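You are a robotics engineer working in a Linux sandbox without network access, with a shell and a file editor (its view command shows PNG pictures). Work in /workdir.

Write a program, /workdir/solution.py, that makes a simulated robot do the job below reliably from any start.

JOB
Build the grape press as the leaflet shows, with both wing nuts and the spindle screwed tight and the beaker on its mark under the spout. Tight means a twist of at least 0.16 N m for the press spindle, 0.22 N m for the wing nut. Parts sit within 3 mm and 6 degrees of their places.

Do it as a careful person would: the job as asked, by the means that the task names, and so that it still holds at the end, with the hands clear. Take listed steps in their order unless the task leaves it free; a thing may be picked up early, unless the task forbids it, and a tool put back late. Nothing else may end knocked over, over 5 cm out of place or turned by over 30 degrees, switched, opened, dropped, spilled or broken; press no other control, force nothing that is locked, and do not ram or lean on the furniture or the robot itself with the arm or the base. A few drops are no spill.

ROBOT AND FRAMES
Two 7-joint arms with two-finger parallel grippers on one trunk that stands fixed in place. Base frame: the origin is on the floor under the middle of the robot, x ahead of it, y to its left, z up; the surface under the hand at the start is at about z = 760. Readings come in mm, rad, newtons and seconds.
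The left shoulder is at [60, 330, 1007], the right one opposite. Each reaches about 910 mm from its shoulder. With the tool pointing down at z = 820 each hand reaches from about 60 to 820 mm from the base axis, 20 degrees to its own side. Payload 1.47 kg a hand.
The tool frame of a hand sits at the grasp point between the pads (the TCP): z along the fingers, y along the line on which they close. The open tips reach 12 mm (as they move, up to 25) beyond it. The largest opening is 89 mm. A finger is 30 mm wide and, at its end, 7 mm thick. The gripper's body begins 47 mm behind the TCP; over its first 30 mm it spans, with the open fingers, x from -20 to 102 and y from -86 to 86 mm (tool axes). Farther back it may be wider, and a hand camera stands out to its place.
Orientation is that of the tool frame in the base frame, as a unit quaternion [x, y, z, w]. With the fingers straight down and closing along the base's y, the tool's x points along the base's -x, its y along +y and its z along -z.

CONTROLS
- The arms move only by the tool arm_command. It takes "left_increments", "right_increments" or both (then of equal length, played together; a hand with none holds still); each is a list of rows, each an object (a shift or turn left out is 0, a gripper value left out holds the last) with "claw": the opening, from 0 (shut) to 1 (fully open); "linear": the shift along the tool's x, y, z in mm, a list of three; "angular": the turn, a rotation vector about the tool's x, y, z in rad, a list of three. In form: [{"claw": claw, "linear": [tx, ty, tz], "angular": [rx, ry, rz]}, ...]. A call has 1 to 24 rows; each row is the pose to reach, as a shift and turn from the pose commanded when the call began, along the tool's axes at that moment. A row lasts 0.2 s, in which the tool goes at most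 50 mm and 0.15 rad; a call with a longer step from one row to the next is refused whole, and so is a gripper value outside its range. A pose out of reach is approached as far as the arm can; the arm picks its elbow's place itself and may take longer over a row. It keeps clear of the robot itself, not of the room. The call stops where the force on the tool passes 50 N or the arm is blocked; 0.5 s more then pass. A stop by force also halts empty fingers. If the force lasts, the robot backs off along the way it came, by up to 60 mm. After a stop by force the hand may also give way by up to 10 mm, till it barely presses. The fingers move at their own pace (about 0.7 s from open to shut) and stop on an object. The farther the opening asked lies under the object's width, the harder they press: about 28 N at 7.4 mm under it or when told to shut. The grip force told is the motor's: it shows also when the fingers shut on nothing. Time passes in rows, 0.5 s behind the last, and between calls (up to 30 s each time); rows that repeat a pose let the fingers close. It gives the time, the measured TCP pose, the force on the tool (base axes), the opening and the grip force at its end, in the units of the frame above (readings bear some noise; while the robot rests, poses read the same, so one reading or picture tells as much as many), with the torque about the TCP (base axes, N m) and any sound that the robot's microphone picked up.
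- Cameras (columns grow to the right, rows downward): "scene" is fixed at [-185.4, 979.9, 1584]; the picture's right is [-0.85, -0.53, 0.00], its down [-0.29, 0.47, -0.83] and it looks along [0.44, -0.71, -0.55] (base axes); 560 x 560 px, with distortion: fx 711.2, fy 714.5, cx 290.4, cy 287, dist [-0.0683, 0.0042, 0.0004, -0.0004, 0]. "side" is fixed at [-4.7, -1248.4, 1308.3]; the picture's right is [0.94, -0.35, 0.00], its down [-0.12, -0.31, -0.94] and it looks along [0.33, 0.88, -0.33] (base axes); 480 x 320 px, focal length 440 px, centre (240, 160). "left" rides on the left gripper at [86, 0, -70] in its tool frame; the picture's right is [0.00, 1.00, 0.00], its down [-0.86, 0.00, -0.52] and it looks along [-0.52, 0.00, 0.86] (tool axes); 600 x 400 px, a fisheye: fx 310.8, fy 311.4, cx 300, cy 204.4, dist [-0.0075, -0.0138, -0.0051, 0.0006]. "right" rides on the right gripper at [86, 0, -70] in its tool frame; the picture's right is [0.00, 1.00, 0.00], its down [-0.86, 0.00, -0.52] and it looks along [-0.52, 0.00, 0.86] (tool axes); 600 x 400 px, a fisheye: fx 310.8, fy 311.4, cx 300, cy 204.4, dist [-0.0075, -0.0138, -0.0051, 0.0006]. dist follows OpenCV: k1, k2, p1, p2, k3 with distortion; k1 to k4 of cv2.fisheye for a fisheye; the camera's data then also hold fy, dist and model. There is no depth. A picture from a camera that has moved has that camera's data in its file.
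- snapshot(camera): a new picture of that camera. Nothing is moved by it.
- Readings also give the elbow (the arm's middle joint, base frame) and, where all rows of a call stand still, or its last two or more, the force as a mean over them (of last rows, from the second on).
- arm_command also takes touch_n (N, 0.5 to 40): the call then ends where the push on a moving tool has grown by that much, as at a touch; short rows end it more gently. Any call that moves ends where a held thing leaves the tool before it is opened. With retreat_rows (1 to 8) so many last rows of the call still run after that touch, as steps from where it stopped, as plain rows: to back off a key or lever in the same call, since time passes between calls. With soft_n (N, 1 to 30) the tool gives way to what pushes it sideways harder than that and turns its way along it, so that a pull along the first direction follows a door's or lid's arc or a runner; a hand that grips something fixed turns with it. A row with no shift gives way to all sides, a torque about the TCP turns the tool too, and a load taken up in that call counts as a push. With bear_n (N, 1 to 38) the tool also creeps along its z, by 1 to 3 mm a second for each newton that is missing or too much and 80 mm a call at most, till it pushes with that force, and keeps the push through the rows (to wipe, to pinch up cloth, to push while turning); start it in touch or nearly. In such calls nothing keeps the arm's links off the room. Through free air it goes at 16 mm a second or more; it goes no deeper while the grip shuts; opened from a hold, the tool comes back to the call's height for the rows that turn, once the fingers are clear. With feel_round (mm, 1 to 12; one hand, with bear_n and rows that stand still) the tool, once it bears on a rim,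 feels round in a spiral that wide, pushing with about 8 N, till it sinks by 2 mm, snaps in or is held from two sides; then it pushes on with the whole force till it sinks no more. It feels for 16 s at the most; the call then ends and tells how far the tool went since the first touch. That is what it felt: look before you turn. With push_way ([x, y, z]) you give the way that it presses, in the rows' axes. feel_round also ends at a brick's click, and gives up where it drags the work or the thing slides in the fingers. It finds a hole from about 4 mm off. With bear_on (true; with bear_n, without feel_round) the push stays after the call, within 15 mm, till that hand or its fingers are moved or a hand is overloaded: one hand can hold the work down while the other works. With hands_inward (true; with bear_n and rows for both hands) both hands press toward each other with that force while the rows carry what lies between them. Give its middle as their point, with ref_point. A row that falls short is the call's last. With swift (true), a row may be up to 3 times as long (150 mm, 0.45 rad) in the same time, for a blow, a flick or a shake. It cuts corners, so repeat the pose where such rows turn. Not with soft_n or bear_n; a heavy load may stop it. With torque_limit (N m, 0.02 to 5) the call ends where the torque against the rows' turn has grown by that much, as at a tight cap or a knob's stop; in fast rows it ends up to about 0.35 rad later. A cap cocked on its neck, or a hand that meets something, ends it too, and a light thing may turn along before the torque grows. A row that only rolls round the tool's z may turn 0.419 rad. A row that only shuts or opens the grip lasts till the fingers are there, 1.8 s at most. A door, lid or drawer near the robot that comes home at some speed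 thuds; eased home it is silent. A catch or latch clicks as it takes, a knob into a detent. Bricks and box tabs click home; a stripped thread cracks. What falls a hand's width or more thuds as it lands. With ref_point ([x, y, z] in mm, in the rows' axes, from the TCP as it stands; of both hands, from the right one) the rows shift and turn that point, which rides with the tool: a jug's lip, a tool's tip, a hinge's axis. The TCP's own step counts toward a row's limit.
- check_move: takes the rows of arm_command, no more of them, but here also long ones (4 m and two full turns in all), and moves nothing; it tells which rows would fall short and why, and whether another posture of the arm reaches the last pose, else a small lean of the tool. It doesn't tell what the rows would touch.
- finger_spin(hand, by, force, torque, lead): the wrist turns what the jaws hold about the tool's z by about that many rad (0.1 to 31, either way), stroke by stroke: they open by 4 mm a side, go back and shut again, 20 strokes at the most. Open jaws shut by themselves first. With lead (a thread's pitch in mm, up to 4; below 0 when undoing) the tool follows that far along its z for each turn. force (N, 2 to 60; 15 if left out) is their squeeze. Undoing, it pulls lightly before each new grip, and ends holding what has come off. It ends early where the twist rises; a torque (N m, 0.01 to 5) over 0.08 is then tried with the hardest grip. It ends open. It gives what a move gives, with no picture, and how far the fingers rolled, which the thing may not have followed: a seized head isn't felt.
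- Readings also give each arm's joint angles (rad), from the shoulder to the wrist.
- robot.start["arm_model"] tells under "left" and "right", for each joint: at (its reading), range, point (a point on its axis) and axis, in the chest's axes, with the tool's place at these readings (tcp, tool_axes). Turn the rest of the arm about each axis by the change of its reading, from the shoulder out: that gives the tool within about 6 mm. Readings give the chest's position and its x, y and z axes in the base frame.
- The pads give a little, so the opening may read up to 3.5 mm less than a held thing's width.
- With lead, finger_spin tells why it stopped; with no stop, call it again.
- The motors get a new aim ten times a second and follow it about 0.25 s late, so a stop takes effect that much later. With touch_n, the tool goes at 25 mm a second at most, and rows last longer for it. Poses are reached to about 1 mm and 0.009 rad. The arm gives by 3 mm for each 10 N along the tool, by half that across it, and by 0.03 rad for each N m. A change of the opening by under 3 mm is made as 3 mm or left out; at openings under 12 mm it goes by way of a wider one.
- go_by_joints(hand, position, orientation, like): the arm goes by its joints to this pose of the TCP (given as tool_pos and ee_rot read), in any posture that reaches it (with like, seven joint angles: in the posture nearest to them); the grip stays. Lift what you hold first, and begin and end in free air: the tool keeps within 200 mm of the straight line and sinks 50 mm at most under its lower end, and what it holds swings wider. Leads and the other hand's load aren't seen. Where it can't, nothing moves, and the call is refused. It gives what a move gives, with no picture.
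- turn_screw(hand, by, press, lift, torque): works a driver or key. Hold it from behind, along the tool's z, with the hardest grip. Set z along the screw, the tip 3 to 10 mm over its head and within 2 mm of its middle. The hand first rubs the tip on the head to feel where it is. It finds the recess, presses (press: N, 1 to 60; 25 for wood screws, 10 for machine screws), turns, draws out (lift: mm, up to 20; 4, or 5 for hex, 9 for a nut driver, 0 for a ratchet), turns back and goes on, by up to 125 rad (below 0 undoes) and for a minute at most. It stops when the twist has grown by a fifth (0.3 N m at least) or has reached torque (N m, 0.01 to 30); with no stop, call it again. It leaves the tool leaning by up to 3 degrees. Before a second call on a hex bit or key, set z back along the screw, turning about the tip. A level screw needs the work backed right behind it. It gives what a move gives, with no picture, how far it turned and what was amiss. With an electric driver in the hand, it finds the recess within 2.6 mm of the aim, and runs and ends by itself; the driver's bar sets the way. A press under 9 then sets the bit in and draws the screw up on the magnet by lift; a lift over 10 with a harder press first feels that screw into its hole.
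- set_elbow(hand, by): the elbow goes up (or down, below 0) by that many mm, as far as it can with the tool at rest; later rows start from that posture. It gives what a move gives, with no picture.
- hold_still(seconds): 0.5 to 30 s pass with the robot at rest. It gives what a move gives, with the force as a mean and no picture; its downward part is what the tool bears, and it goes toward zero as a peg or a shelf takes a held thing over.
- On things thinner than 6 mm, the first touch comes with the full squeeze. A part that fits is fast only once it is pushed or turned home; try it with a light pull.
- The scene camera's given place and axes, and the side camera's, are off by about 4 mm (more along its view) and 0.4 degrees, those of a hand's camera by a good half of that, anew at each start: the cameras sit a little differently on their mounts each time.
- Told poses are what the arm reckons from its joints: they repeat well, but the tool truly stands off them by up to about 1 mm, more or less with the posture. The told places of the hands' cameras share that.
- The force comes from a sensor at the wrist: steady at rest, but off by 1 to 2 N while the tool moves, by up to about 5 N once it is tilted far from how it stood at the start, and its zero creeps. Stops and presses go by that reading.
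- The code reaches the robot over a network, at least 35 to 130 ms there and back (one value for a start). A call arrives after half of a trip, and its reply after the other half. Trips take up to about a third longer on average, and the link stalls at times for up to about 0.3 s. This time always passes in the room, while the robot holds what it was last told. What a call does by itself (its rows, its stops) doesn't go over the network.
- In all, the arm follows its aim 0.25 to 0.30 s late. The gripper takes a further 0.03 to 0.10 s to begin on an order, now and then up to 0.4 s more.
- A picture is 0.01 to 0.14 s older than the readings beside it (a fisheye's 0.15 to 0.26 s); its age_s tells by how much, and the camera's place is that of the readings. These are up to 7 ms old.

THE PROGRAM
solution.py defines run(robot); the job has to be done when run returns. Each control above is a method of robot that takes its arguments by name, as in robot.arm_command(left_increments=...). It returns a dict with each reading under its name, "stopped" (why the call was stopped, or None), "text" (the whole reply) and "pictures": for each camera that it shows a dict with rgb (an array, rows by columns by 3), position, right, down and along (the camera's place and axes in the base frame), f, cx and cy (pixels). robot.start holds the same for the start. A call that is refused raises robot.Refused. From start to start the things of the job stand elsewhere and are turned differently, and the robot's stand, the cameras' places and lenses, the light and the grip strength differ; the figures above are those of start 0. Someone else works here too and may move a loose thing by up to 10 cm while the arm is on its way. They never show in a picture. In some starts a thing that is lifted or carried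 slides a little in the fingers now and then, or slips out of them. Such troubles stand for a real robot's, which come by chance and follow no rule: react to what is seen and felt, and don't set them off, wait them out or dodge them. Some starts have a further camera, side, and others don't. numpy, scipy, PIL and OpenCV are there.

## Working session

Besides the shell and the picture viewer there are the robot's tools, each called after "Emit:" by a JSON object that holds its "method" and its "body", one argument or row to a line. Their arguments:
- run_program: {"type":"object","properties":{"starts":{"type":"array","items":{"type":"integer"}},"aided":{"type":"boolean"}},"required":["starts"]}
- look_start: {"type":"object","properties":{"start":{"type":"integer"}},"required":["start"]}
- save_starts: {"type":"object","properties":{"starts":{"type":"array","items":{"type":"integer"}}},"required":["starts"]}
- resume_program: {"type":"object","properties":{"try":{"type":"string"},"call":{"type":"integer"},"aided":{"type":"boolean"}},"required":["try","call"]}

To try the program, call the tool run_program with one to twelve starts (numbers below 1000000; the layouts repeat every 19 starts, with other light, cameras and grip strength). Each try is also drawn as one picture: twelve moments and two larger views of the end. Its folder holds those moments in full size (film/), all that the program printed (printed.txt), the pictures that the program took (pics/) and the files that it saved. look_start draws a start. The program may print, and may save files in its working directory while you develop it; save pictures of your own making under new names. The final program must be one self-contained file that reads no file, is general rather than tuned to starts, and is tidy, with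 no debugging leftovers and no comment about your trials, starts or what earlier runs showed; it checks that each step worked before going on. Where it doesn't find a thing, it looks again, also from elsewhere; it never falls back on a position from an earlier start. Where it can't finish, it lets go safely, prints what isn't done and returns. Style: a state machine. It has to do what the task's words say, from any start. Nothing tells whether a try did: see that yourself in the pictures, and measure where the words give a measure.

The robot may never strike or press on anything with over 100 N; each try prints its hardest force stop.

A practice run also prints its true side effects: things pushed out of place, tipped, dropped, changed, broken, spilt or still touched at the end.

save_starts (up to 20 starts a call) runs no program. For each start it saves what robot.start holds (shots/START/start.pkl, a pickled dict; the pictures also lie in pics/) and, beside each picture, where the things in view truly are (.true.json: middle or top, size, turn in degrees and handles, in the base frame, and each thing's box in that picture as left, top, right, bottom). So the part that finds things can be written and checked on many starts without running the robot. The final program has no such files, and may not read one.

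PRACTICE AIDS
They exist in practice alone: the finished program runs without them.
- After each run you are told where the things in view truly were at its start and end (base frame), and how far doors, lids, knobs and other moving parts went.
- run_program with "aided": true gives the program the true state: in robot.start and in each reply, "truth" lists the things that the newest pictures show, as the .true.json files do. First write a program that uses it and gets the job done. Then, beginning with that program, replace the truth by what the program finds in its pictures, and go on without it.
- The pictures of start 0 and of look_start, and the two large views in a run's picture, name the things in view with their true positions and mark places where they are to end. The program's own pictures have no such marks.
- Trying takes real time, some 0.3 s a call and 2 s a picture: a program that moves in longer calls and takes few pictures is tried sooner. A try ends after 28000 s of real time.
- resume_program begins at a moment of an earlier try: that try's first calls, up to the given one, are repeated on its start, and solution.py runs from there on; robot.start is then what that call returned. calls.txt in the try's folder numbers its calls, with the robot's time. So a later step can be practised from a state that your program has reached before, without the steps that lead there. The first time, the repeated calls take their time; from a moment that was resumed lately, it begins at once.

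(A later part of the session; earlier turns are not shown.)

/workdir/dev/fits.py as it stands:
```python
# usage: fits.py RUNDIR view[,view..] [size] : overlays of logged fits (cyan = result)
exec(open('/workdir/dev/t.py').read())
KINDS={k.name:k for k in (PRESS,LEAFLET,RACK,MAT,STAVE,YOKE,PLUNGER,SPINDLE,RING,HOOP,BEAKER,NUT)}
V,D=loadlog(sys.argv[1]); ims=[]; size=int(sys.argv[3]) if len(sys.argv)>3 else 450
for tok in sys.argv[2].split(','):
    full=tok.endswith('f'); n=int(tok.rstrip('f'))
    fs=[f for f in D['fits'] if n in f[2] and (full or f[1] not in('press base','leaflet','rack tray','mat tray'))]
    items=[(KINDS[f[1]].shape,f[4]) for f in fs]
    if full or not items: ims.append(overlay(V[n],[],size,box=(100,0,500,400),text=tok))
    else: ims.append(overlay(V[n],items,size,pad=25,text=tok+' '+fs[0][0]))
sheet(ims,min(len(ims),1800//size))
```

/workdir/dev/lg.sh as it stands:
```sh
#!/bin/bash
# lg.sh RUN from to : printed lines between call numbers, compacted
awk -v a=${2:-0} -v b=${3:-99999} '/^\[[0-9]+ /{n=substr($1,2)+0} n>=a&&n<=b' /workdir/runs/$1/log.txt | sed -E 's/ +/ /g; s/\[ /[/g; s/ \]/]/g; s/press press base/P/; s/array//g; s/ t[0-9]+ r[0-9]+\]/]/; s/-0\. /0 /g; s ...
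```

View /workdir/pics/a.png

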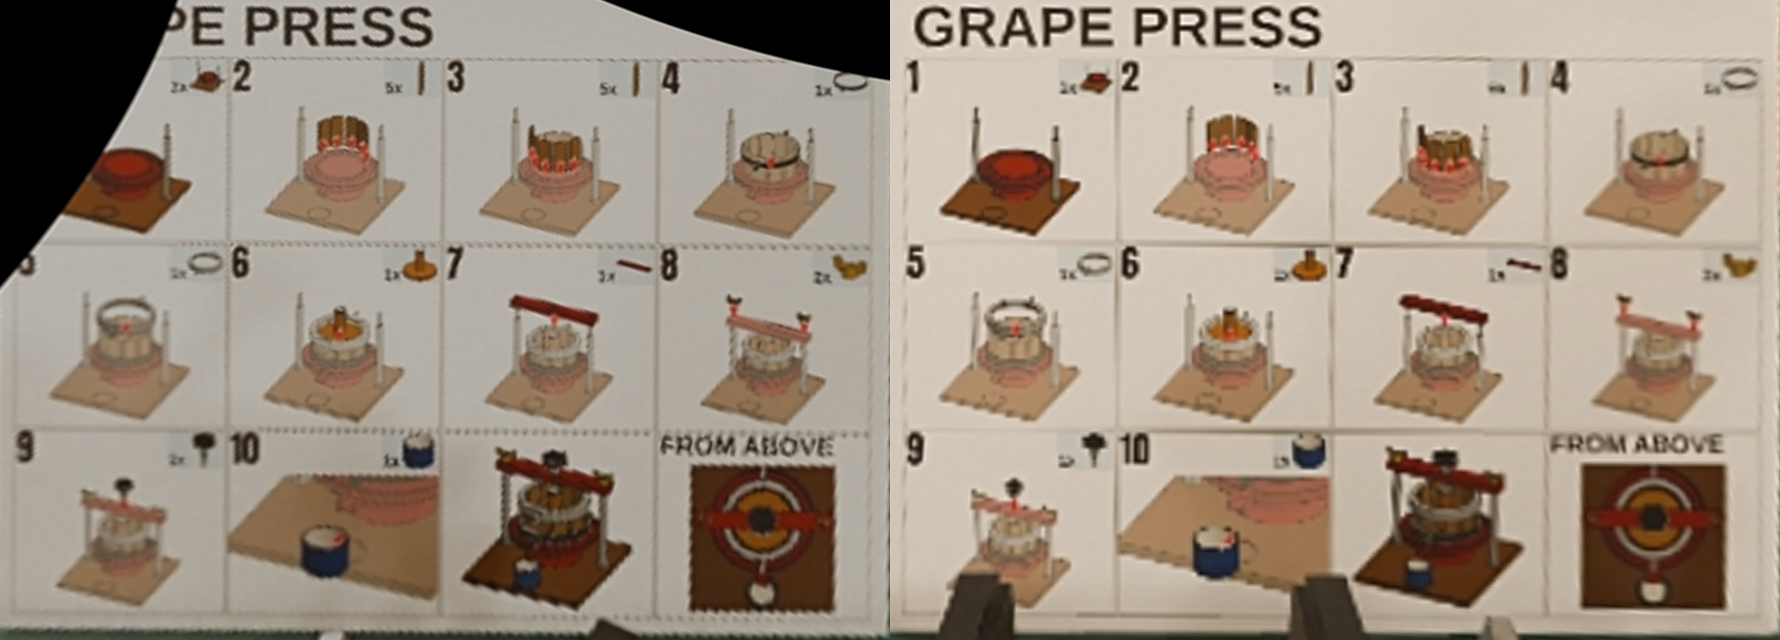

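```bash
cd /workdir; ls runs/003_start0/pics runs/004_start0/pics runs/002_start0/pics | tr '\n' ' '; dev/lg.sh 023_start36 15 30 | grep survey_mat | cut -c1-700; cp pics/a.png pics/leaf.png; OPENBLAS_NUM_THREADS=1 python3 dev/fits.py 023_start36 6,7,50,51 440; cp pics/a.png pics/b.png
```

```text
runs/002_start0/pics: 000_left.json 000_left.png 000_right.json 000_right.png 000_scene.json 000_scene.png 000_side.json 000_side.png 002_right.json 002_right.png 004_right.json 004_right.png 006_right.json 006_right.png 009_right.json 009_right.png 011_right.json 011_right.png 013_right.json 013_right.png 015_right.json 015_right.png 019_right.json 019_right.png 022_right.json 022_right.png 024_right.json 024_right.png 027_left.json 027_left.png 030_left.json 030_left.png 032_left.json 032_left.png  runs/003_start0/pics: 000_left.json 000_left.png 000_right.json 000_right.png 000_scene.json 000_scene.png 000_side.json 000_side.png 003_right.json 003_right.png  runs/004_start0/pics: 000_left.json 000_left.png 000_right.json 000_right.png 000_scene.json 000_scene.png 000_side.json 000_side.png 003_right.json 003_right.png 006_right.json 006_right.png 008_right.json 008_right.png 010_right.json 010_right.png 012_right.json 012_right.png 015_right.json 015_right.png 017_right.json 017_right.png 021_right.json 021_right.png 023_right.json 023_right.png 028_right.json 028_right.png 030_right.json 030_right.png 033_right.json 033_right.png 035_right.json 035_right.png 040_right.json 040_right.png 042_right.json 042_right.png 045_right.json 045_right.png 047_right.json 047_right.png 049_right.json 049_right.png 052_right.json 052_right.png 054_right.json 054_right.png 056_right.json 056_right.png 059_right.json 059_right.png 061_right.json 061_right.png 065_left.json 065_left.png 068_left.json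 068_left.png 070_left.json 070_left.png 073_left.json 073_left.png 075_left.json 075_left.png 077_left.json 077_left.png 
```

View /workdir/pics/b.png

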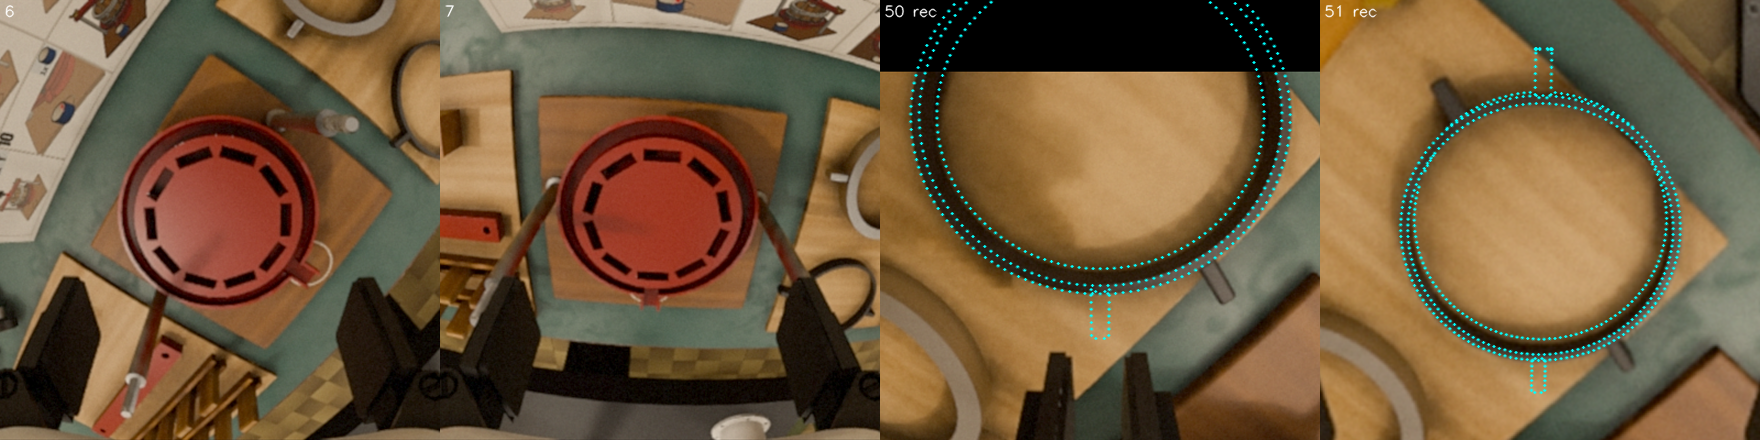

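```bash
cd /workdir; wc -l src/*.py; cat src/a_geom.py src/b_see.py
```

```text
   280 src/a_geom.py
   248 src/b_see.py
   197 src/c_kit.py
    58 src/c_spot.py
   167 src/d_reach.py
   110 src/e_arm.py
   142 src/f_scene.py
   306 src/g_plan.py
    61 src/h_steps.py
   120 src/i_pilot.py
   452 src/j_job.py
  2141 total
"""Builds the grape press: staves, hoop, ring, plunger, yoke, wing nuts, spindle, beaker.

Lengths are in mm, angles in rad, poses are 4 x 4 matrices in the robot's base frame.
"""
import contextlib
import copy
import functools
import itertools
import math

import cv2
import numpy as np
from scipy import sparse
from scipy.spatial import ConvexHull
from scipy.spatial.transform import Rotation

EX, EY, EZ = np.eye(3)
TABLE = 760.0
BOARD = 770.0


# ---------------------------------------------------------------- poses

def unit(v):
    v = np.asarray(v, float)
    return v / (np.linalg.norm(v, axis=-1, keepdims=True) + 1e-12)


def cross(a, b):
    return a[..., [1, 2, 0]] * b[..., [2, 0, 1]] - a[..., [2, 0, 1]] * b[..., [1, 2, 0]]


def rot(vector):
    return cv2.Rodrigues(np.asarray(vector, float))[0]


def rotvec(matrix):
    m = matrix
    axis = np.array([m[2, 1] - m[1, 2], m[0, 2] - m[2, 0], m[1, 0] - m[0, 1]]) / 2
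    sine, cosine = math.sqrt(axis @ axis), (m[0, 0] + m[1, 1] + m[2, 2] - 1) / 2
    if cosine < -0.99:
        return Rotation.from_matrix(m[:3, :3]).as_rotvec()
    return axis * math.atan2(sine, cosine) / (sine + 1e-15)


def pose(position=(0, 0, 0), matrix=None):
    out = np.eye(4)
    out[:3, 3] = position
    if matrix is not None:
        out[:3, :3] = matrix
    return out


def flat(x, y, z, yaw=0.0):
    return pose((x, y, z), rot(EZ * yaw))


def turn(vector):
    return pose(matrix=rot(vector))


def inv(T):
    return pose(-T[:3, :3].T @ T[:3, 3], T[:3, :3].T)


def apply(T, points):
    return np.asarray(points, float) @ T[:3, :3].T + T[:3, 3]


def shifted(T, by):
    return pose(T[:3, 3] + by, T[:3, :3])


def nudged(T, twist, about):
    """T, shifted by twist[:3] and turned by twist[3:] about a point."""
    return pose(about + twist[:3]) @ turn(twist[3:]) @ pose(-about) @ T


def yaw_of(T):
    return math.atan2(T[1, 0], T[0, 0])


def tilt_of(T):
    return math.acos(np.clip(T[2, 2], -1, 1))


def wrap(angle, period=2 * math.pi):
    return (angle + period / 2) % period - period / 2


def apart(A, B):
    """Distance and angle between two poses."""
    return np.linalg.norm(A[:3, 3] - B[:3, 3]), np.linalg.norm(rotvec(inv(A) @ B))


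def frame(position, z, x):
    """The pose with this z axis whose x axis is nearest to x."""
    z = unit(z)
    y = unit(np.cross(z, x))
    return pose(position, np.column_stack([np.cross(y, z), y, z]))


def between(A, B, share):
    return pose(A[:3, 3] + share * (B[:3, 3] - A[:3, 3]), A[:3, :3] @ rot(share * rotvec(inv(A) @ B)))


def grid(*axes):
    return np.stack(np.meshgrid(*axes, indexing='ij'), -1).reshape(-1, len(axes)).astype(float)


def span(half, step):
    return np.arange(-int(half / step), int(half / step) + 1) * step


def circle(radius, z=0.0, n=24, phase=0.0):
    a = phase + np.arange(n) * 2 * math.pi / n
    return np.column_stack([radius * np.cos(a), radius * np.sin(a), np.full(n, float(z))])


# ---------------------------------------------------------------- shapes

class Solid:
    """A convex body: its corners and its faces as half spaces."""

    def __init__(self, corners, planes=None):
        self.corners = np.asarray(corners, float)
        if planes is None:
            planes = ConvexHull(self.corners).equations
            planes = planes[np.unique(planes.round(4), axis=0, return_index=True)[1]]
        self.planes = planes
        self.centre = (self.corners.min(0) + self.corners.max(0)) / 2
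        self.radius = np.linalg.norm(self.corners - self.centre, axis=1).max()

    def at(self, T):
        normals = self.planes[:, :3] @ T[:3, :3].T
        return Solid(apply(T, self.corners), np.column_stack([normals, self.planes[:, 3] - normals @ T[:3, 3]]))

    def distance(self, points):
        return (points @ self.planes[:, :3].T + self.planes[:, 3]).max(-1)

    def hides(self, points, eye, grow=-0.4):
        """Which points lie behind this body as seen from the eye."""
        way = points - eye
        t = np.clip(way @ (self.centre - eye) / (way * way).sum(1), 0, 1)
        near = np.linalg.norm(eye + way * t[:, None] - self.centre, axis=1) < self.radius + max(grow, 0)
        if near.any():
            start = self.planes[:, :3] @ eye + self.planes[:, 3] - grow
            slope = way[near] @ self.planes[:, :3].T
            t = -start / np.where(np.abs(slope) < 1e-9, 1e-9, slope)
            enter = np.where(slope < -1e-9, t, 0).max(1)
            leave = np.where(slope > -1e-9, t, 1).min(1)
            near[near] = np.maximum(enter, 0) < np.minimum(leave, 1)
        return near


def block(x0, x1, y0, y1, z0, z1):
    return Solid(list(itertools.product((x0, x1), (y0, y1), (z0, z1))))


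def drum(radius, z0, z1, top=None, n=16):
    return Solid(np.vstack([circle(radius, z0, n), circle(top or radius, z1, n)]))


def skin(solid, step, radius=0.0):
    """Balls spread over the surface of a convex solid."""
    points = []
    for corners in solid.corners[ConvexHull(solid.corners).simplices]:
        n = math.ceil(2 * np.linalg.norm(corners - np.roll(corners, 1, 0), axis=1).max() / step)
        shares = grid(range(n + 1), range(n + 1))
        shares = shares[shares.sum(1) <= n] / n
        points.append(corners[0] + shares @ (corners[1:] - corners[0]))
    points = np.vstack([solid.corners, *points])
    points = points[np.unique(np.floor(points / step), axis=0, return_index=True)[1]]
    return np.column_stack([points, np.full(len(points), radius)])


class Shape:
    """What a thing looks like (points on its edges) and the room it takes (convex solids).

    An edge row holds: point, direction, the normals of the two faces that meet there, and
    whether the faces blend, so that the edge shows only as an outline.
    """

    def __init__(self, step=3.0):
        self.step = step
        self.edges = np.zeros((0, 13))
        self.solids = []

    def add(self, points, ways, n1, n2, smooth=False):
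        points = np.atleast_2d(points)
        columns = [np.broadcast_to(unit(v), points.shape) for v in (ways, n1, n2)]
        rows = np.hstack([points, *columns, np.full((len(points), 1), float(smooth))])
        self.edges = np.vstack([self.edges, rows])
        return self

    def line(self, a, b, n1=EZ, n2=EZ, smooth=False):
        a, b = np.array(a, float), np.array(b, float)
        n = max(2, round(np.linalg.norm(b - a) / self.step))
        return self.add(a + np.outer((np.arange(n) + 0.5) / n, b - a), b - a, n1, n2, smooth)

    def outline(self, corners):
        for a, b in zip(corners, np.roll(corners, -1, 0)):
            self.line(a, b)
        return self

    def rim(self, radius, z, up=1, out=1, at=(0, 0, 0)):
        """A circular edge between a level face (up: 1 or -1) and a wall (out: 1, -1, or 0 for none)."""
        radial = circle(1, 0, max(16, 4 * round(1.6 * radius / self.step)))
        wall = radial * out if out else EZ * up
        return self.add(radial * radius + EZ * z + at, np.cross(EZ, radial), EZ * up, wall)

    def wall(self, radius, z0, z1, top=None, at=(0, 0, 0), n=48):
        top = top or radius
        lean = EZ * (radius - top) / (z1 - z0)
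        sides = [circle(1, 0, n, s * math.pi / n) + lean for s in (-1, 1)]
        low, high = circle(radius, z0, n) + at, circle(top, z1, n) + at
        count = max(2, round((z1 - z0) / self.step))
        for share in (np.arange(count) + 0.5) / count:
            self.add(low + share * (high - low), high - low, *sides, smooth=True)
        return self

    def cylinder(self, radius, z0, z1, at=(0, 0, 0), ends=(True, True)):
        self.wall(radius, z0, z1, at=at)
        for z, up, wanted in zip((z0, z1), (-1, 1), ends):
            if wanted:
                self.rim(radius, z, up, at=at)
        return self.fill(drum(radius, z0, z1).at(pose(at)))

    def prism(self, corners, z0, z1, T=np.eye(4), foot=True):
        """A convex polygon (anticlockwise), drawn out along z and placed at T."""
        low, high = [np.column_stack([corners, np.full(len(corners), z)]) for z in (z0, z1)]
        normals = unit(np.cross(np.roll(low, -1, 0) - low, EZ))
        part = Shape(self.step)
        for i, normal in enumerate(normals):
            j = (i + 1) % len(low)
            part.line(high[i], high[j], EZ, normal).line(low[j], high[j], normal, normals[j])
            if foot:
                part.line(low[i], low[j], -EZ, normal)
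        return self.join(part.fill(Solid(np.vstack([low, high]))), T)

    def box(self, x0, x1, y0, y1, z0, z1, foot=True):
        return self.prism([(x0, y0), (x1, y0), (x1, y1), (x0, y1)], z0, z1, foot=foot)

    def stack(self, *levels):
        """A convex body through rectangles, each given as half length, half width and height."""
        rings = [np.array([(-x, -y, z), (x, -y, z), (x, y, z), (-x, y, z)]) for x, y, z in levels]
        sides = [unit(np.cross(np.roll(a, -1, 0) - a, b - a)) for a, b in zip(rings, rings[1:])]
        faces = [[-EZ] * 4, *sides, [EZ] * 4]
        for i in range(4):
            for k in range(len(rings)):
                self.line(rings[k][i], rings[k][(i + 1) % 4], faces[k][i], faces[k + 1][i])
            for k, side in enumerate(sides):
                self.line(rings[k][i], rings[k + 1][i], side[i], side[i - 1])
        return self.fill(Solid(np.vstack(rings)))

    def fill(self, *solids):
        self.solids += solids
        return self

    def join(self, other, T=np.eye(4)):
        rows = other.edges.copy()
        rows[:, :3] = apply(T, rows[:, :3])
        for i in (3, 6, 9):
            rows[:, i:i + 3] = rows[:, i:i + 3] @ T[:3, :3].T
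        self.edges = np.vstack([self.edges, rows])
        return self.fill(*self.bodies(T, other))

    def bodies(self, T, other=None):
        return [s.at(T) for s in (other or self).solids]

    def facing(self, eyes):
        """For each eye (in the shape's own frame), which edge rows are turned towards it."""
        a, b = [eyes @ n.T - (n * self.edges[:, :3]).sum(1) for n in (self.edges[:, 6:9], self.edges[:, 9:12])]
        return np.where(self.edges[:, 12] > 0, a * b < 0, np.maximum(a, b) > 4)

    def seen_from(self, eye):
        rows = self.edges[self.facing(eye)]
        for solid in self.solids:
            rows = rows[~solid.hides(rows[:, :3], eye)]
        return rows


# ---------------------------------------------------------------- seeing

MOUNT = frame((86, 0, -70), (-0.517, 0, 0.856), EY)
LOOSE = (10, 10, 10, 0.4, 0.4, 0.4)
LEVEL = (10, 10, 0.1, 1e-4, 1e-4, 0.2)


def finger_tip(gap):
    """How far the fingers reach beyond the TCP at an opening."""
    return math.sqrt(60 ** 2 - (gap / 2 - 8.5) ** 2) - 35.7


def finger_bodies(gap):
    """The fingers and the palm, as far as they block the hand camera's view."""
    tip, bodies = finger_tip(gap), [block(-30, 30, -55, 55, -150, -47)]
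    for s in (-1, 1):
        side = [(0, 1), (7.5, 1), (14, -28), (14, -46), (0, -46)]
        bodies.append(Solid([(x, s * (gap / 2 + y), tip + z) for x in (-16, 16) for y, z in side]))
        bodies.append(block(-30, 19, s * (gap / 2 - 2), s * 90, -80, tip - 42))
    return bodies


class Camera:
    """A hand's camera. Its mount is put right by looking at the press from several sides."""

    def __init__(self):
        self.mount = MOUNT.copy()


class View:
    """One fisheye picture, with the pose of the tool that carried the camera."""

    def __init__(self, picture, camera, tool, gap):
        self.camera, self.tool = camera, tool
        self.rgb = np.asarray(picture['rgb'])
        self.size = np.array(self.rgb.shape[1::-1])
        self.focal = np.array([picture['f'], picture.get('fy', picture['f'])])
        self.centre = np.array([picture['cx'], picture['cy']])
        self.dist = np.asarray(picture['dist'], float)
        gain = 150 / np.percentile(self.rgb[60:-100, 100:-100].max(2), 80)
        self.tone = cv2.GaussianBlur(np.sqrt(self.rgb.astype(np.float32) * np.float32(gain) + 8), (0, 0), 0.6)
        self.fingers = [s.at(tool) for s in finger_bodies(gap)]
        self.maps = {}

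    @property
    def pose(self):
        return self.tool @ self.camera.mount

    def project(self, points, at=None):
        at = self.pose if at is None else at
        c = (points - at[:3, 3]) @ at[:3, :3]
        r = np.hypot(c[..., 0], c[..., 1]) + 1e-9
        t = np.arctan2(r, c[..., 2])
        scale = t * np.polyval([*self.dist[3::-1], 1], np.minimum(t * t, 2)) / r
        return c[..., :2] * scale[..., None] * self.focal + self.centre

    def rays(self, uv, at=None):
        at = self.pose if at is None else at
        xy = (uv - self.centre) / self.focal
        t = bent = np.linalg.norm(xy, axis=-1, keepdims=True) + 1e-9
        for _ in range(6):
            t = bent / np.polyval([*self.dist[3::-1], 1], t * t)
        return np.concatenate([xy * np.sin(t) / bent, np.cos(t)], -1) @ at[:3, :3].T

    def within(self, uv):
        return ((uv > 4) & (uv < self.size - 5)).all(-1) & (np.linalg.norm(uv - self.centre, axis=-1) < 305)

    def shows(self, points, blockers=()):
        """Which points (n x 3) are in the picture and hidden neither by the fingers nor by the blockers."""
        eye, clear = self.pose[:3, 3], self.within(self.project(points))
        for solid in (*self.fingers, *blockers):
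            if clear.any():
                clear[clear] = ~solid.hides(points[clear], eye)
        return clear

    def read(self, image, uv):
        index = np.clip(np.rint(uv).astype(int), 0, self.size - 1)
        return image[index[..., 1], index[..., 0]]

    def cached(self, key, make):
        if key not in self.maps:
            self.maps[key] = make()
        return self.maps[key]

    def thin_edges(self):
        """The picture's edges, one pixel wide, as complex numbers: twice the angle of their normal."""
        gx, gy = [cv2.Sobel(self.tone, cv2.CV_32F, *d, scale=1 / 8) for d in ((1, 0), (0, 1))]
        twice = cv2.GaussianBlur(np.dstack([(gx * gx - gy * gy).sum(2), 2 * (gx * gy).sum(2)]), (0, 0), 0.7)
        twice = twice[..., 0] + 1j * twice[..., 1]
        strength, angle = np.sqrt(np.abs(twice)).astype(np.float32), np.angle(twice) / 2
        v, u = np.indices(strength.shape, np.float32)
        ridge = np.ones(strength.shape, bool)
        for s in (-1, 1):
            ridge &= strength >= cv2.remap(strength, (u + s * np.cos(angle)).astype(np.float32),
                                           (v + s * np.sin(angle)).astype(np.float32), cv2.INTER_LINEAR)
        floor = 0.04 + 1.2 * np.median(strength)
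        return np.clip((strength - floor) / 0.3, 0, 1) * ridge * np.exp(2j * angle)

    def field(self, blur):
        """The edges, spread out so that a shape still scores when it is a few pixels off."""
        def make():
            edges = self.cached('edges', self.thin_edges)
            spread = cv2.GaussianBlur(np.dstack([edges.real, edges.imag]).astype(np.float32), (0, 0), blur)
            spread *= 2.5 * blur
            return (spread / np.maximum(1, np.linalg.norm(spread, axis=2, keepdims=True))).reshape(-1, 2).T.copy()
        return self.cached(('field', blur), make)

    def corners(self):
        """How much edges of differing directions crowd round each pixel, from 0 to 1."""
        def make():
            edges = self.cached('edges', self.thin_edges)
            parts = cv2.GaussianBlur(np.dstack([edges.real, edges.imag, np.abs(edges)]).astype(np.float32), (0, 0), 6)
            return np.clip((parts[..., 2] - np.hypot(parts[..., 0], parts[..., 1])) / 0.12, 0, 1)
        return self.cached('corners', make)

    def tint(self, name):
        """Where the picture has a colour, from 0 to 1."""
        def make():
            hue, pure, light = cv2.split(cv2.cvtColor((self.tone ** 2 - 8) / 150, cv2.COLOR_RGB2HSV))
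            green = (hue > 75) & (hue < 185) & (pure > 0.14)
            mask = {'red': ((hue < 19) | (hue > 335)) & (pure > 0.35),
                    'warm': (hue > 19) & (hue < 58) & (pure > 0.2),
                    'black': (light < 0.52) & (pure < 0.62) & ~green,
                    'grey': (light > 0.35) & (pure < 0.42) & ~green,
                    'white': (light > 0.8) & (pure < 0.3) & ~green,
                    'enamel': ((hue > 185) & (hue < 320)) | ((light > 0.3) & (pure < 0.36) & ~green)}[name]
            return cv2.GaussianBlur(mask.astype(np.float32), (0, 0), 1.0)
        return self.cached(name, make)

    def nearest_edges(self, uv, along, reach):
        """Looks across each expected edge; gives the offset of the edge found and how clear it is."""
        across = along[:, ::-1] * (-1, 1)
        steps = np.arange(-reach - 1.5, reach + 1.6, 0.5)
        lines = uv[:, None] + across[:, None] * steps[:, None]
        strips = [cv2.remap(self.tone, (lines + k * along[:, None]).astype(np.float32), None, cv2.INTER_LINEAR)
                  for k in (-1, 0, 1)]
        profile = sum(strips) / 3
        slope = np.linalg.norm(profile[:, 3:] - profile[:, :-3], axis=2)
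        lengthwise = np.linalg.norm(strips[2] - strips[0], axis=2) * 0.75
        steps = (steps[3:] + steps[:-3]) / 2
        peak = (slope[:, 1:-1] >= slope[:, 2:]) & (slope[:, 1:-1] > slope[:, :-2])
        peak &= lengthwise[:, 2:-3] + lengthwise[:, 3:-2] < 1.4 * slope[:, 1:-1]
        merit = peak * np.minimum(slope[:, 1:-1], 2.5) * np.exp(-(steps[1:-1] / reach) ** 2)
        i, row = merit.argmax(1) + 1, np.arange(len(uv))
        before, top, after = slope[row, i - 1], slope[row, i], slope[row, i + 1]
        offset = steps[i] + np.clip(0.25 * (before - after) / np.minimum(before - 2 * top + after, -1e-6), -0.25, 0.25)
        return offset, np.clip((top - 0.2) / 0.7, 0, 1) * (merit.max(1) > 0)


class Fit:
    """Draws a shape onto its edges in some pictures.

    give: how far (mm, rad) the pose is expected to be off, along and about the given axes,
    which pass through the shape's middle or through a pivot.
    """

    def __init__(self, shape, T, views, give=LOOSE, axes=np.eye(3), blockers=(), camera=None, pivot=None):
        self.shape, self.T, self.views, self.blockers, self.camera = shape, T, views, blockers, camera
        self.axes = np.kron(np.eye(2), axes)
        self.stiffness = 1 / np.array([*give, 3, 3, 3, 0.01, 0.01, 0.01, *(0.3, 0.3, 0.3, 1e-3, 1e-3, 1e-3) * len(views)])
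        self.moved = np.zeros(len(self.stiffness))
        self.middle = shape.edges[:, :3].mean(0) if pivot is None else pivot
        self.match = self.evidence = 0.0
        self.seen = [None] * len(views)

    def eye(self, k):
        view = self.views[k]
        return nudged(view.pose, self.moved[12 + 6 * k:18 + 6 * k], view.pose[:3, 3])

    def measure(self, k, reach, anew):
        """The visible edge points of one view: place, plane normal per pixel, offset, clearness, length."""
        view, eye = self.views[k], self.eye(k)
        if anew:
            rows = self.shape.seen_from(apply(inv(self.T), eye[:3, 3]))
            self.seen[k] = rows[view.shows(apply(self.T, rows[:, :3]), self.blockers)]
        points, ways = apply(self.T, self.seen[k][:, :3]), self.seen[k][:, 3:6] @ self.T[:3, :3].T
        if not len(points):
            return points, points, *np.zeros((3, 0))
        uv = view.project(points, eye)
        along = view.project(points + ways, eye) - uv
        offset, clear = view.nearest_edges(uv, unit(along), reach)
        normal = np.cross(unit(points - eye[:3, 3]), ways)
        length = np.linalg.norm(normal, axis=1)
        normal = unit(normal)
        gain = ((view.project(points + normal, eye) - uv) * unit(along)[:, ::-1] * (-1, 1)).sum(1)
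        return points, normal * gain[:, None], offset, clear, length

    def step(self, reach, anew):
        middle, blocks, offsets, weights = apply(self.T, self.middle), [], [], []
        for k, view in enumerate(self.views):
            points, normal, offset, clear, length = self.measure(k, reach, anew)
            rows = np.zeros((len(points), len(self.moved)))
            rows[:, :6] = np.hstack([normal, np.cross(points - middle, normal)]) @ self.axes
            own = -np.hstack([normal, np.cross(points - view.pose[:3, 3], normal)])
            rows[:, 12 + 6 * k:18 + 6 * k] = own
            if view.camera is self.camera:
                rows[:, 6:12] = own @ np.kron(np.eye(2), view.tool[:3, :3])
            blocks.append(rows), offsets.append(offset), weights.append(clear * length)
        rows, offset, weight = np.vstack(blocks), np.concatenate(offsets), np.concatenate(weights)
        change, scale = np.zeros(len(self.moved)), 0.15 + reach / 5
        for widen in (2, 1, 1):
            trust = weight / (1 + ((rows @ change - offset) / (scale * widen)) ** 2) / (0.6 + reach / 4) ** 2
            change = np.linalg.solve(rows.T @ (rows * trust[:, None]) + np.diag(self.stiffness ** 2),
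                                     rows.T @ (offset * trust) - self.stiffness ** 2 * self.moved)
        self.moved += change
        self.T = nudged(self.T, self.axes @ change[:6], middle)
        if self.camera:
            self.camera.mount = nudged(self.camera.mount, change[6:12], self.camera.mount[:3, 3])

    def run(self, *reaches):
        """Gives itself, with match (the share of the edges that were found) and evidence (their length)."""
        for i, reach in enumerate(reaches if self.views else ()):
            self.step(reach, i % 2 == 0)
        found = total = 0.0
        for k in range(len(self.views)):
            _, _, offset, clear, length = self.measure(k, 1.5, True)
            found += (length * np.minimum(1, 2 * clear) * np.exp(-(offset / 1.1) ** 4)).sum()
            total += length.sum()
        self.match = found / (total + 4)
        self.evidence = (found - 0.4 * total) * self.shape.step
        return self


def sweep(shape, middle, views, centre, rotations, shifts, blur):
    """Scores a shape, its middle near a centre, for every rotation (rows) and shift (columns)."""
    scores = np.zeros((len(rotations), len(shifts)), np.float32)
    for view in views:
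        which, row = np.nonzero(shape.facing((view.pose[:3, 3] - centre) @ rotations + middle))
        points = centre + np.einsum('nij,nj->ni', rotations[which], shape.edges[row, :3] - middle)
        uv = view.project(points)
        keep = view.within(uv)
        if not keep.any():
            continue
        which, row, points, uv = which[keep], row[keep], points[keep], uv[keep]
        _, first, column = np.unique(np.rint(uv) @ (1, view.size[0]), return_index=True, return_inverse=True)
        slope = view.project(points[first, None] + np.eye(3)) - uv[first, None]
        ways = np.einsum('nij,nj->ni', rotations[which], shape.edges[row, 3:6])
        along = np.einsum('ni,ni->n', ways, (slope @ (1, 1j) / np.linalg.norm(slope, axis=(1, 2))[:, None])[column])
        twice = -along ** 2 / (np.abs(along) + 1e-9)
        u, v = [np.clip(np.rint(uv[first, i, None] + slope[..., i] @ shifts.T), 0, view.size[i] - 1) for i in (0, 1)]
        index = (u + v * view.size[0]).astype(np.int32)
        for field, values in zip(view.field(blur), (twice.real, twice.imag)):
            weights = sparse.csr_matrix((values.astype(np.float32), (which, column)), (len(rotations), len(first)))
            scores += weights @ field[index]
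        scores -= 0.2 * np.bincount(which, np.abs(along), len(rotations))[:, None]
    return scores
```

```bash
cd /workdir; cat src/c_kit.py src/c_spot.py
```

```text
# ---------------------------------------------------------------- the kit

PLATE = 834.0
SHOULDER = 932.0
ROD_TOP = 964.0
SLOT_RADIUS = 56.1
RAILS = (-125.4, -70.4)
BLOCK = np.array([100.0, -55.0, 810.0])
MARK = np.array([-118.1, 0.0, 771.9])


def slot_frame(k):
    return turn(EZ * k * math.pi / 5) @ pose((SLOT_RADIUS, 0, 0))


def press_shape(step, whole=True):
    """The press base, about the middle of its pan, with x pointing away from the spout."""
    s = Shape(step)
    for k in range(10):
        s.join(Shape(step).outline(np.array([(-4.7, -14.4, PLATE), (4.7, -14.4, PLATE),
                                             (4.7, 14.4, PLATE), (-4.7, 14.4, PLATE)])), slot_frame(k))
    s.rim(70, PLATE).rim(86, 828.5).fill(drum(70, 815, PLATE, n=24), drum(86, 810, 828, n=32), drum(55, BOARD, 810))
    s.box(-150, 90, -118, 118, TABLE, BOARD, foot=False)
    s.fill(block(-148, 88, -116, 116, TABLE, MARK[2]), block(-107, -80, -10, 10, 814, 823))
    for y in (-1, 1):
        s.line((-107, 10 * y, 823), (-88, 10 * y, 823))
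        if whole:
            s.cylinder(7, BOARD, SHOULDER, (0, 100 * y, 0), (False, True))
            s.cylinder(4, SHOULDER, ROD_TOP, (0, 100 * y, 0), (False, True))
    if whole:
        s.rim(24.1, 0, 1, 0, MARK).rim(27.3, 0, 1, 0, MARK)
    return s


def stave_shape(step):
    return Shape(step).stack((2.7, 12.2, 0), (4.5, 14, 3), (4.5, 14, 73), (2.7, 12.2, 76))


def band(shape, inner, outer, z0, z1):
    """Fills a ring's wall with short straight pieces."""
    for k in range(16):
        ends = [(r * math.cos(a), r * math.sin(a), z) for r in (inner / math.cos(0.2), outer)
                for a in (-math.pi / 16, math.pi / 16) for z in (z0, z1)]
        shape.fill(Solid(ends).at(turn(EZ * k * math.pi / 8)))
    return shape


def hoop_shape(step):
    s = Shape(step).rim(67, 16).rim(63.5, 16, 1, -1).rim(67, 0, -1).rim(63.5, 0, -1, -1)
    return band(s.box(66, 87.5, -3.5, 3.5, 0, 16).box(-87.5, -66, -3.5, 3.5, 0, 16), 63, 67, 0, 16)


def ring_shape(step):
    s = Shape(step).rim(67, 19).rim(53.5, 19, 1, -1).rim(67, 0, -1).rim(63.5, 0, -1, -1)
    s.box(66, 87.5, -3.5, 3.5, 0, 14).box(-87.5, -66, -3.5, 3.5, 0, 14)
    return band(band(s, 63, 67, 0, 16), 53.5, 67, 16, 19)


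def plunger_shape(step):
    return Shape(step).cylinder(48.5, 0, 13).cylinder(12, 13, 75.5, ends=(False, True))


def yoke_shape(step):
    s = Shape(step).box(-15, 15, -114, 114, 0, 18)
    for y, radius in ((-100, 4.5), (0, 6.4), (100, 4.5)):
        s.rim(radius, 18, 1, 0, (0, y, 0)).rim(radius, 0, -1, 0, (0, y, 0))
    return s


def nut_shape(step):
    s = Shape(step).wall(8.8, 0, 13.2, 8, n=24).rim(8.8, 0, -1).rim(8, 13.2).rim(3.8, 13.2, 1, 0).rim(5.5, 0, -1, 0)
    for side in (0, math.pi):
        s.prism([(7.6, 2.1), (18, 8.1), (20, 20.1), (11.9, 22.2), (6.2, 10.9)], -2, 2,
                turn(EZ * side) @ turn(EX * math.pi / 2))
    return s.fill(drum(8.8, 0, 13.2, 8))


def spindle_shape(step):
    """The spindle, about the underside of its six-lobed knob."""
    s = Shape(step).wall(2, -56, -52, 4.4).cylinder(4.4, -52, -31, ends=(False, False))
    s.cylinder(5.2, -31, -18, ends=(False, False)).cylinder(10.7, -18, 0, ends=(True, False))
    n = 6 * round(26 / step)
    edge = circle(1, 0, n) * (23.8 + 1.7 * np.cos(12 * math.pi * np.arange(n) / n))[:, None]
    way = np.roll(edge, -1, 0) - np.roll(edge, 1, 0)
    normal = unit(np.cross(way, EZ))
    s.add(edge, way, -EZ, normal).add(edge + 12 * EZ, way, EZ, normal)
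    lobes = np.linalg.norm(edge, axis=1) > 24
    for z in np.arange(step / 2, 12, step):
        s.add((edge + z * EZ)[lobes], EZ, *[(normal + np.roll(normal, k, 0))[lobes] for k in (1, -1)], smooth=True)
    return s.fill(drum(25.8, -3.8, 12))


def tray_shape(step):
    return Shape(step).box(-155, 155, -135, 135, TABLE, BOARD, foot=False)


def rack_shape(step):
    """The tray with the rails for the staves and the block for the spindle."""
    s = tray_shape(step).box(80, 120, -75, -35, BOARD, BLOCK[2], foot=False).rim(6.4, 0, 1, 0, BLOCK)
    for x in RAILS:
        s.box(x - 11, x - 5, -125, 125, BOARD, 785, foot=False).box(x + 5, x + 11, -125, 125, BOARD, 785, foot=False)
    return s


def mat_shape(step):
    """The tray with the mat for the small parts."""
    return tray_shape(step).box(-140, 140, -126, -76, BOARD, 772, foot=False)


def leaflet_shape(step):
    face = np.array([(0, -210, TABLE), (0, 210, TABLE), (151, 210, 1022), (151, -210, 1022)])
    return Shape(step).outline(face).fill(Solid([*face, (280, -210, TABLE), (280, 210, TABLE)]))


def beaker_shape(step):
    s = Shape(step).wall(24, 4, 36).rim(23.7, 3.4, -1).rim(24.1, 36).rim(22, 36, 1, -1).rim(21.8, 4.5, 1, 0)
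    return band(s.fill(drum(21, 0, 4)), 22, 24, 3, 36)


def lying(axes, spins, period):
    """Rotations that point a part's z along each axis, spun about it in so many steps of a period."""
    out = []
    for axis in axes:
        base = frame((0, 0, 0), axis, np.cross(EZ, axis) if abs(axis[2]) < 0.999 else EX)[:3, :3]
        out += [base @ rot(EZ * period * k / spins) for k in range(spins)]
    return np.array(out)


def directions(step, low=-90, high=90):
    """Directions about step degrees apart, between two elevations."""
    out = []
    for up in np.radians(np.arange(high, low - 1, -step)):
        out += list(circle(math.cos(up), math.sin(up), max(1, round(360 * math.cos(up) / step))))
    return out


def rotations_about_z(half, step):
    return np.array([rot(EZ * a) for a in span(half, step)])


def streaks(length, z):
    """Level rows of probes in many directions."""
    return np.array([np.outer(span(length, length / 4), way) + EZ * z for way in circle(1, 0, 36)[:18]])


class Kind:
    """A sort of thing: its shape, how to spot it and the ways it may lie.

    Where its middle lies at height over the ground, one set of probes round that middle shows
    its tint and the halo doesn't.
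    """

    def __init__(self, name, build, step, middle, height, tint, probes, halo, usual, unusual=None,
                 busy=False, sure=0.55, level=False, weight=0.3):
        self.name, self.shape, self.rough = name, build(step), build(2 * step)
        self.middle, self.height = np.array(middle, float), height
        self.tint, self.probes, self.halo = tint, probes.reshape(-1, *probes.shape[-2:]), halo
        self.usual, self.unusual = usual, usual if unusual is None else unusual
        self.busy, self.sure, self.level, self.weight = busy, sure, level, weight
        self.corners = np.vstack([s.corners for s in self.shape.solids])
        self.radius = np.linalg.norm(self.corners - self.middle, axis=1).max()

    def balls(self):
        return np.vstack([skin(solid, 4 * self.shape.step) for solid in self.shape.solids])


UPRIGHT = [EZ]
TRAY_AREA, TRAY_HALO = grid(span(140, 35), span(120, 30), [0]), circle(1, 0, 4) * (175, 150, 0)
PRESS = Kind('press base', press_shape, 4, (0, 0, PLATE), PLATE - TABLE, 'red', circle(35, 0, 8), circle(110, 0, 8),
             rotations_about_z(0.5, 0.06), lying(UPRIGHT, 90, 2 * math.pi), level=True)
RACK = Kind('rack tray', rack_shape, 5, (0, 0, BOARD), 10, 'warm', TRAY_AREA, TRAY_HALO,
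            rotations_about_z(0.2, 0.04), level=True)
MAT = Kind('mat tray', mat_shape, 5, (0, 0, BOARD), 10, 'warm', TRAY_AREA, TRAY_HALO,
           rotations_about_z(0.2, 0.04), level=True)
LEAFLET = Kind('leaflet', leaflet_shape, 5, (75.5, 0, 891), 131, 'white',
               np.array([(75 * u, y, 131 * u) for u in span(0.9, 0.3) for y in span(200, 40)]),
               np.array([(-85, -100, -131), (-85, 100, -131), (-40, -230, -70), (-40, 230, -70)]),
               rotations_about_z(0.3, 0.03), level=True)
STAVE = Kind('stave', stave_shape, 2, (0, 0, 38), 6, 'warm', streaks(30, 3), circle(50, 0, 8),
             lying(directions(9, 0, 0)[:20], 2, math.pi), lying(directions(11, 0), 8, math.pi), busy=True)
HOOP = Kind('lower hoop', hoop_shape, 3, (0, 0, 8), 8, 'black', circle(65.5, 6, 20), circle(40, 0, 8),
            lying(UPRIGHT, 30, math.pi), lying(directions(9, 45), 20, math.pi), weight=2)
RING = Kind('top ring', ring_shape, 3, (0, 0, 10), 10, 'grey', circle(60, 8, 20), circle(35, 0, 8),
            lying(UPRIGHT, 30, math.pi), lying(directions(9, 45), 20, math.pi), weight=2)
PLUNGER = Kind('plunger', plunger_shape, 3, (0, 0, 45), 45, 'grey', circle(6, 29, 4), circle(26, 29, 8),
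               lying(UPRIGHT, 1, math.pi), lying(directions(9, 0), 1, math.pi), weight=3)
YOKE = Kind('yoke', yoke_shape, 3, (0, 0, 9), 9, 'red', streaks(112, 8), circle(135, 0, 8),
            lying(UPRIGHT, 60, math.pi), lying(directions(15, 0), 36, math.pi), sure=0.68, weight=4)
NUT = Kind('wing nut', nut_shape, 1.5, (0, 0, 9), 9, 'warm', circle(5, 0, 4), circle(32, 0, 8),
           lying(directions(15), 12, math.pi), busy=True, sure=0.5)
SPINDLE = Kind('spindle', spindle_shape, 1.5, (0, 0, 4), 23, 'black', circle(9, 4, 8), circle(45, 0, 8),
               lying(directions(9, 0, 54), 2, math.pi / 3), lying(directions(10), 2, math.pi / 3), sure=0.5, weight=1.6)
BEAKER = Kind('beaker', beaker_shape, 2, (0, 0, 18), 20, 'enamel', circle(15, 12, 12), circle(42, 8, 8),
              lying(directions(9, 45), 1, math.pi), lying(directions(10), 1, math.pi), sure=0.52)


# ---------------------------------------------------------------- spotting

def hints(kind, views, places, count, blockers=()):
    """The places whose colour and clutter speak most for a thing of this kind."""
    total, seen = np.zeros((len(places), len(kind.probes))), np.zeros(len(places))
    for view in views:
        image = view.tint(kind.tint) * view.corners() if kind.busy else view.tint(kind.tint)
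        shown = view.shows(places, blockers)
        inside = view.read(image, view.project(places[shown, None, None] + kind.probes)).mean(2)
        outside = view.read(image, view.project(places[shown, None] + kind.halo)).mean(1, keepdims=True)
        total[shown] += np.sqrt(inside) * (1 - 0.7 * outside)
        seen += shown
    merit, chosen = total.max(1) / (seen + 0.5), []
    while len(chosen) < count and merit.max() > 0.1:
        chosen.append(places[merit.argmax()])
        merit[np.linalg.norm(places - chosen[-1], axis=1) < max(20, 0.25 * kind.radius)] = 0
    return chosen


def spot(kind, views, centre, rotations, blockers=(), half=15, rise=9, tries=3):
    """Fits of a thing whose middle is near a place, the best first."""
    views = [v for v in views if v.within(v.project(centre))]
    if not views:
        return []
    pixel = min(np.linalg.norm(v.pose[:3, 3] - centre) / v.focal[0] for v in views)
    shifts = grid(span(half, 3), span(half, 3), span(0 if kind.level else rise, 4.5))
    blur = float(np.clip(round(1.8 / pixel), 2, 3))
    scores = sweep(kind.rough, kind.middle, views, centre, rotations, shifts, blur)
    give = LEVEL if kind.level else LOOSE
    fits, least = [], 0.6 * scores.max()
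    while len(fits) < tries and scores.max() > least:
        k, i = np.unravel_index(scores.argmax(), scores.shape)
        T = pose(centre + shifts[i] - rotations[k] @ kind.middle, rotations[k])
        fits.append(Fit(kind.shape, T, views, give, blockers=blockers).run(5, 4, 3, 2))
        alike = np.einsum('nij,ij->n', rotations, rotations[k]) > 1 + 2 * math.cos(0.45)
        scores[np.ix_(alike, (np.abs(shifts - shifts[i]) < (10, 10, 5)).all(1))] = -np.inf
    return sorted(fits, key=lambda fit: -fit.evidence)


def best(fits):
    return max(fits, key=lambda fit: fit.match)


def fit_in_hand(kind, hold, view):
    """The fit of a held part: where it was gripped or slid straight down, unless it has clearly swung."""
    _, closing, along = view.tool[:3, :3].T
    down = unit(closing * closing[2] - EZ + 0.01 * along)
    axes, pivot = np.column_stack([np.cross(closing, down), closing, down]), apply(view.tool, 12 * EZ)

    def fit(aside, slide, swing, give, *reaches):
        T = nudged(view.tool @ hold, np.concatenate([axes @ (aside, 0, slide), closing * swing]), pivot)
        return Fit(kind.shape, T, [view], give, axes, pivot=apply(inv(T), pivot)).run(*reaches)
    firm, *slid = [fit(0, slide, 0, (0.6, 0.4, 1, 0.012, 0.02, 0.012), 4, 3, 2, 2) for slide in (0, 2.5, 5, 7.5, 10)]
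    swung = [fit(*moved, (4, 0.5, 4, 0.03, 0.15, 0.03), 6, 4, 3, 2) for moved in grid((-4, 0, 4), (0, 5), span(0.3, 0.15))]
    return max((firm.match, firm), (best(slid).match - 0.025, best(slid)), (best(swung).match - 0.12, best(swung)),
               key=lambda pair: pair[0])[1]
```

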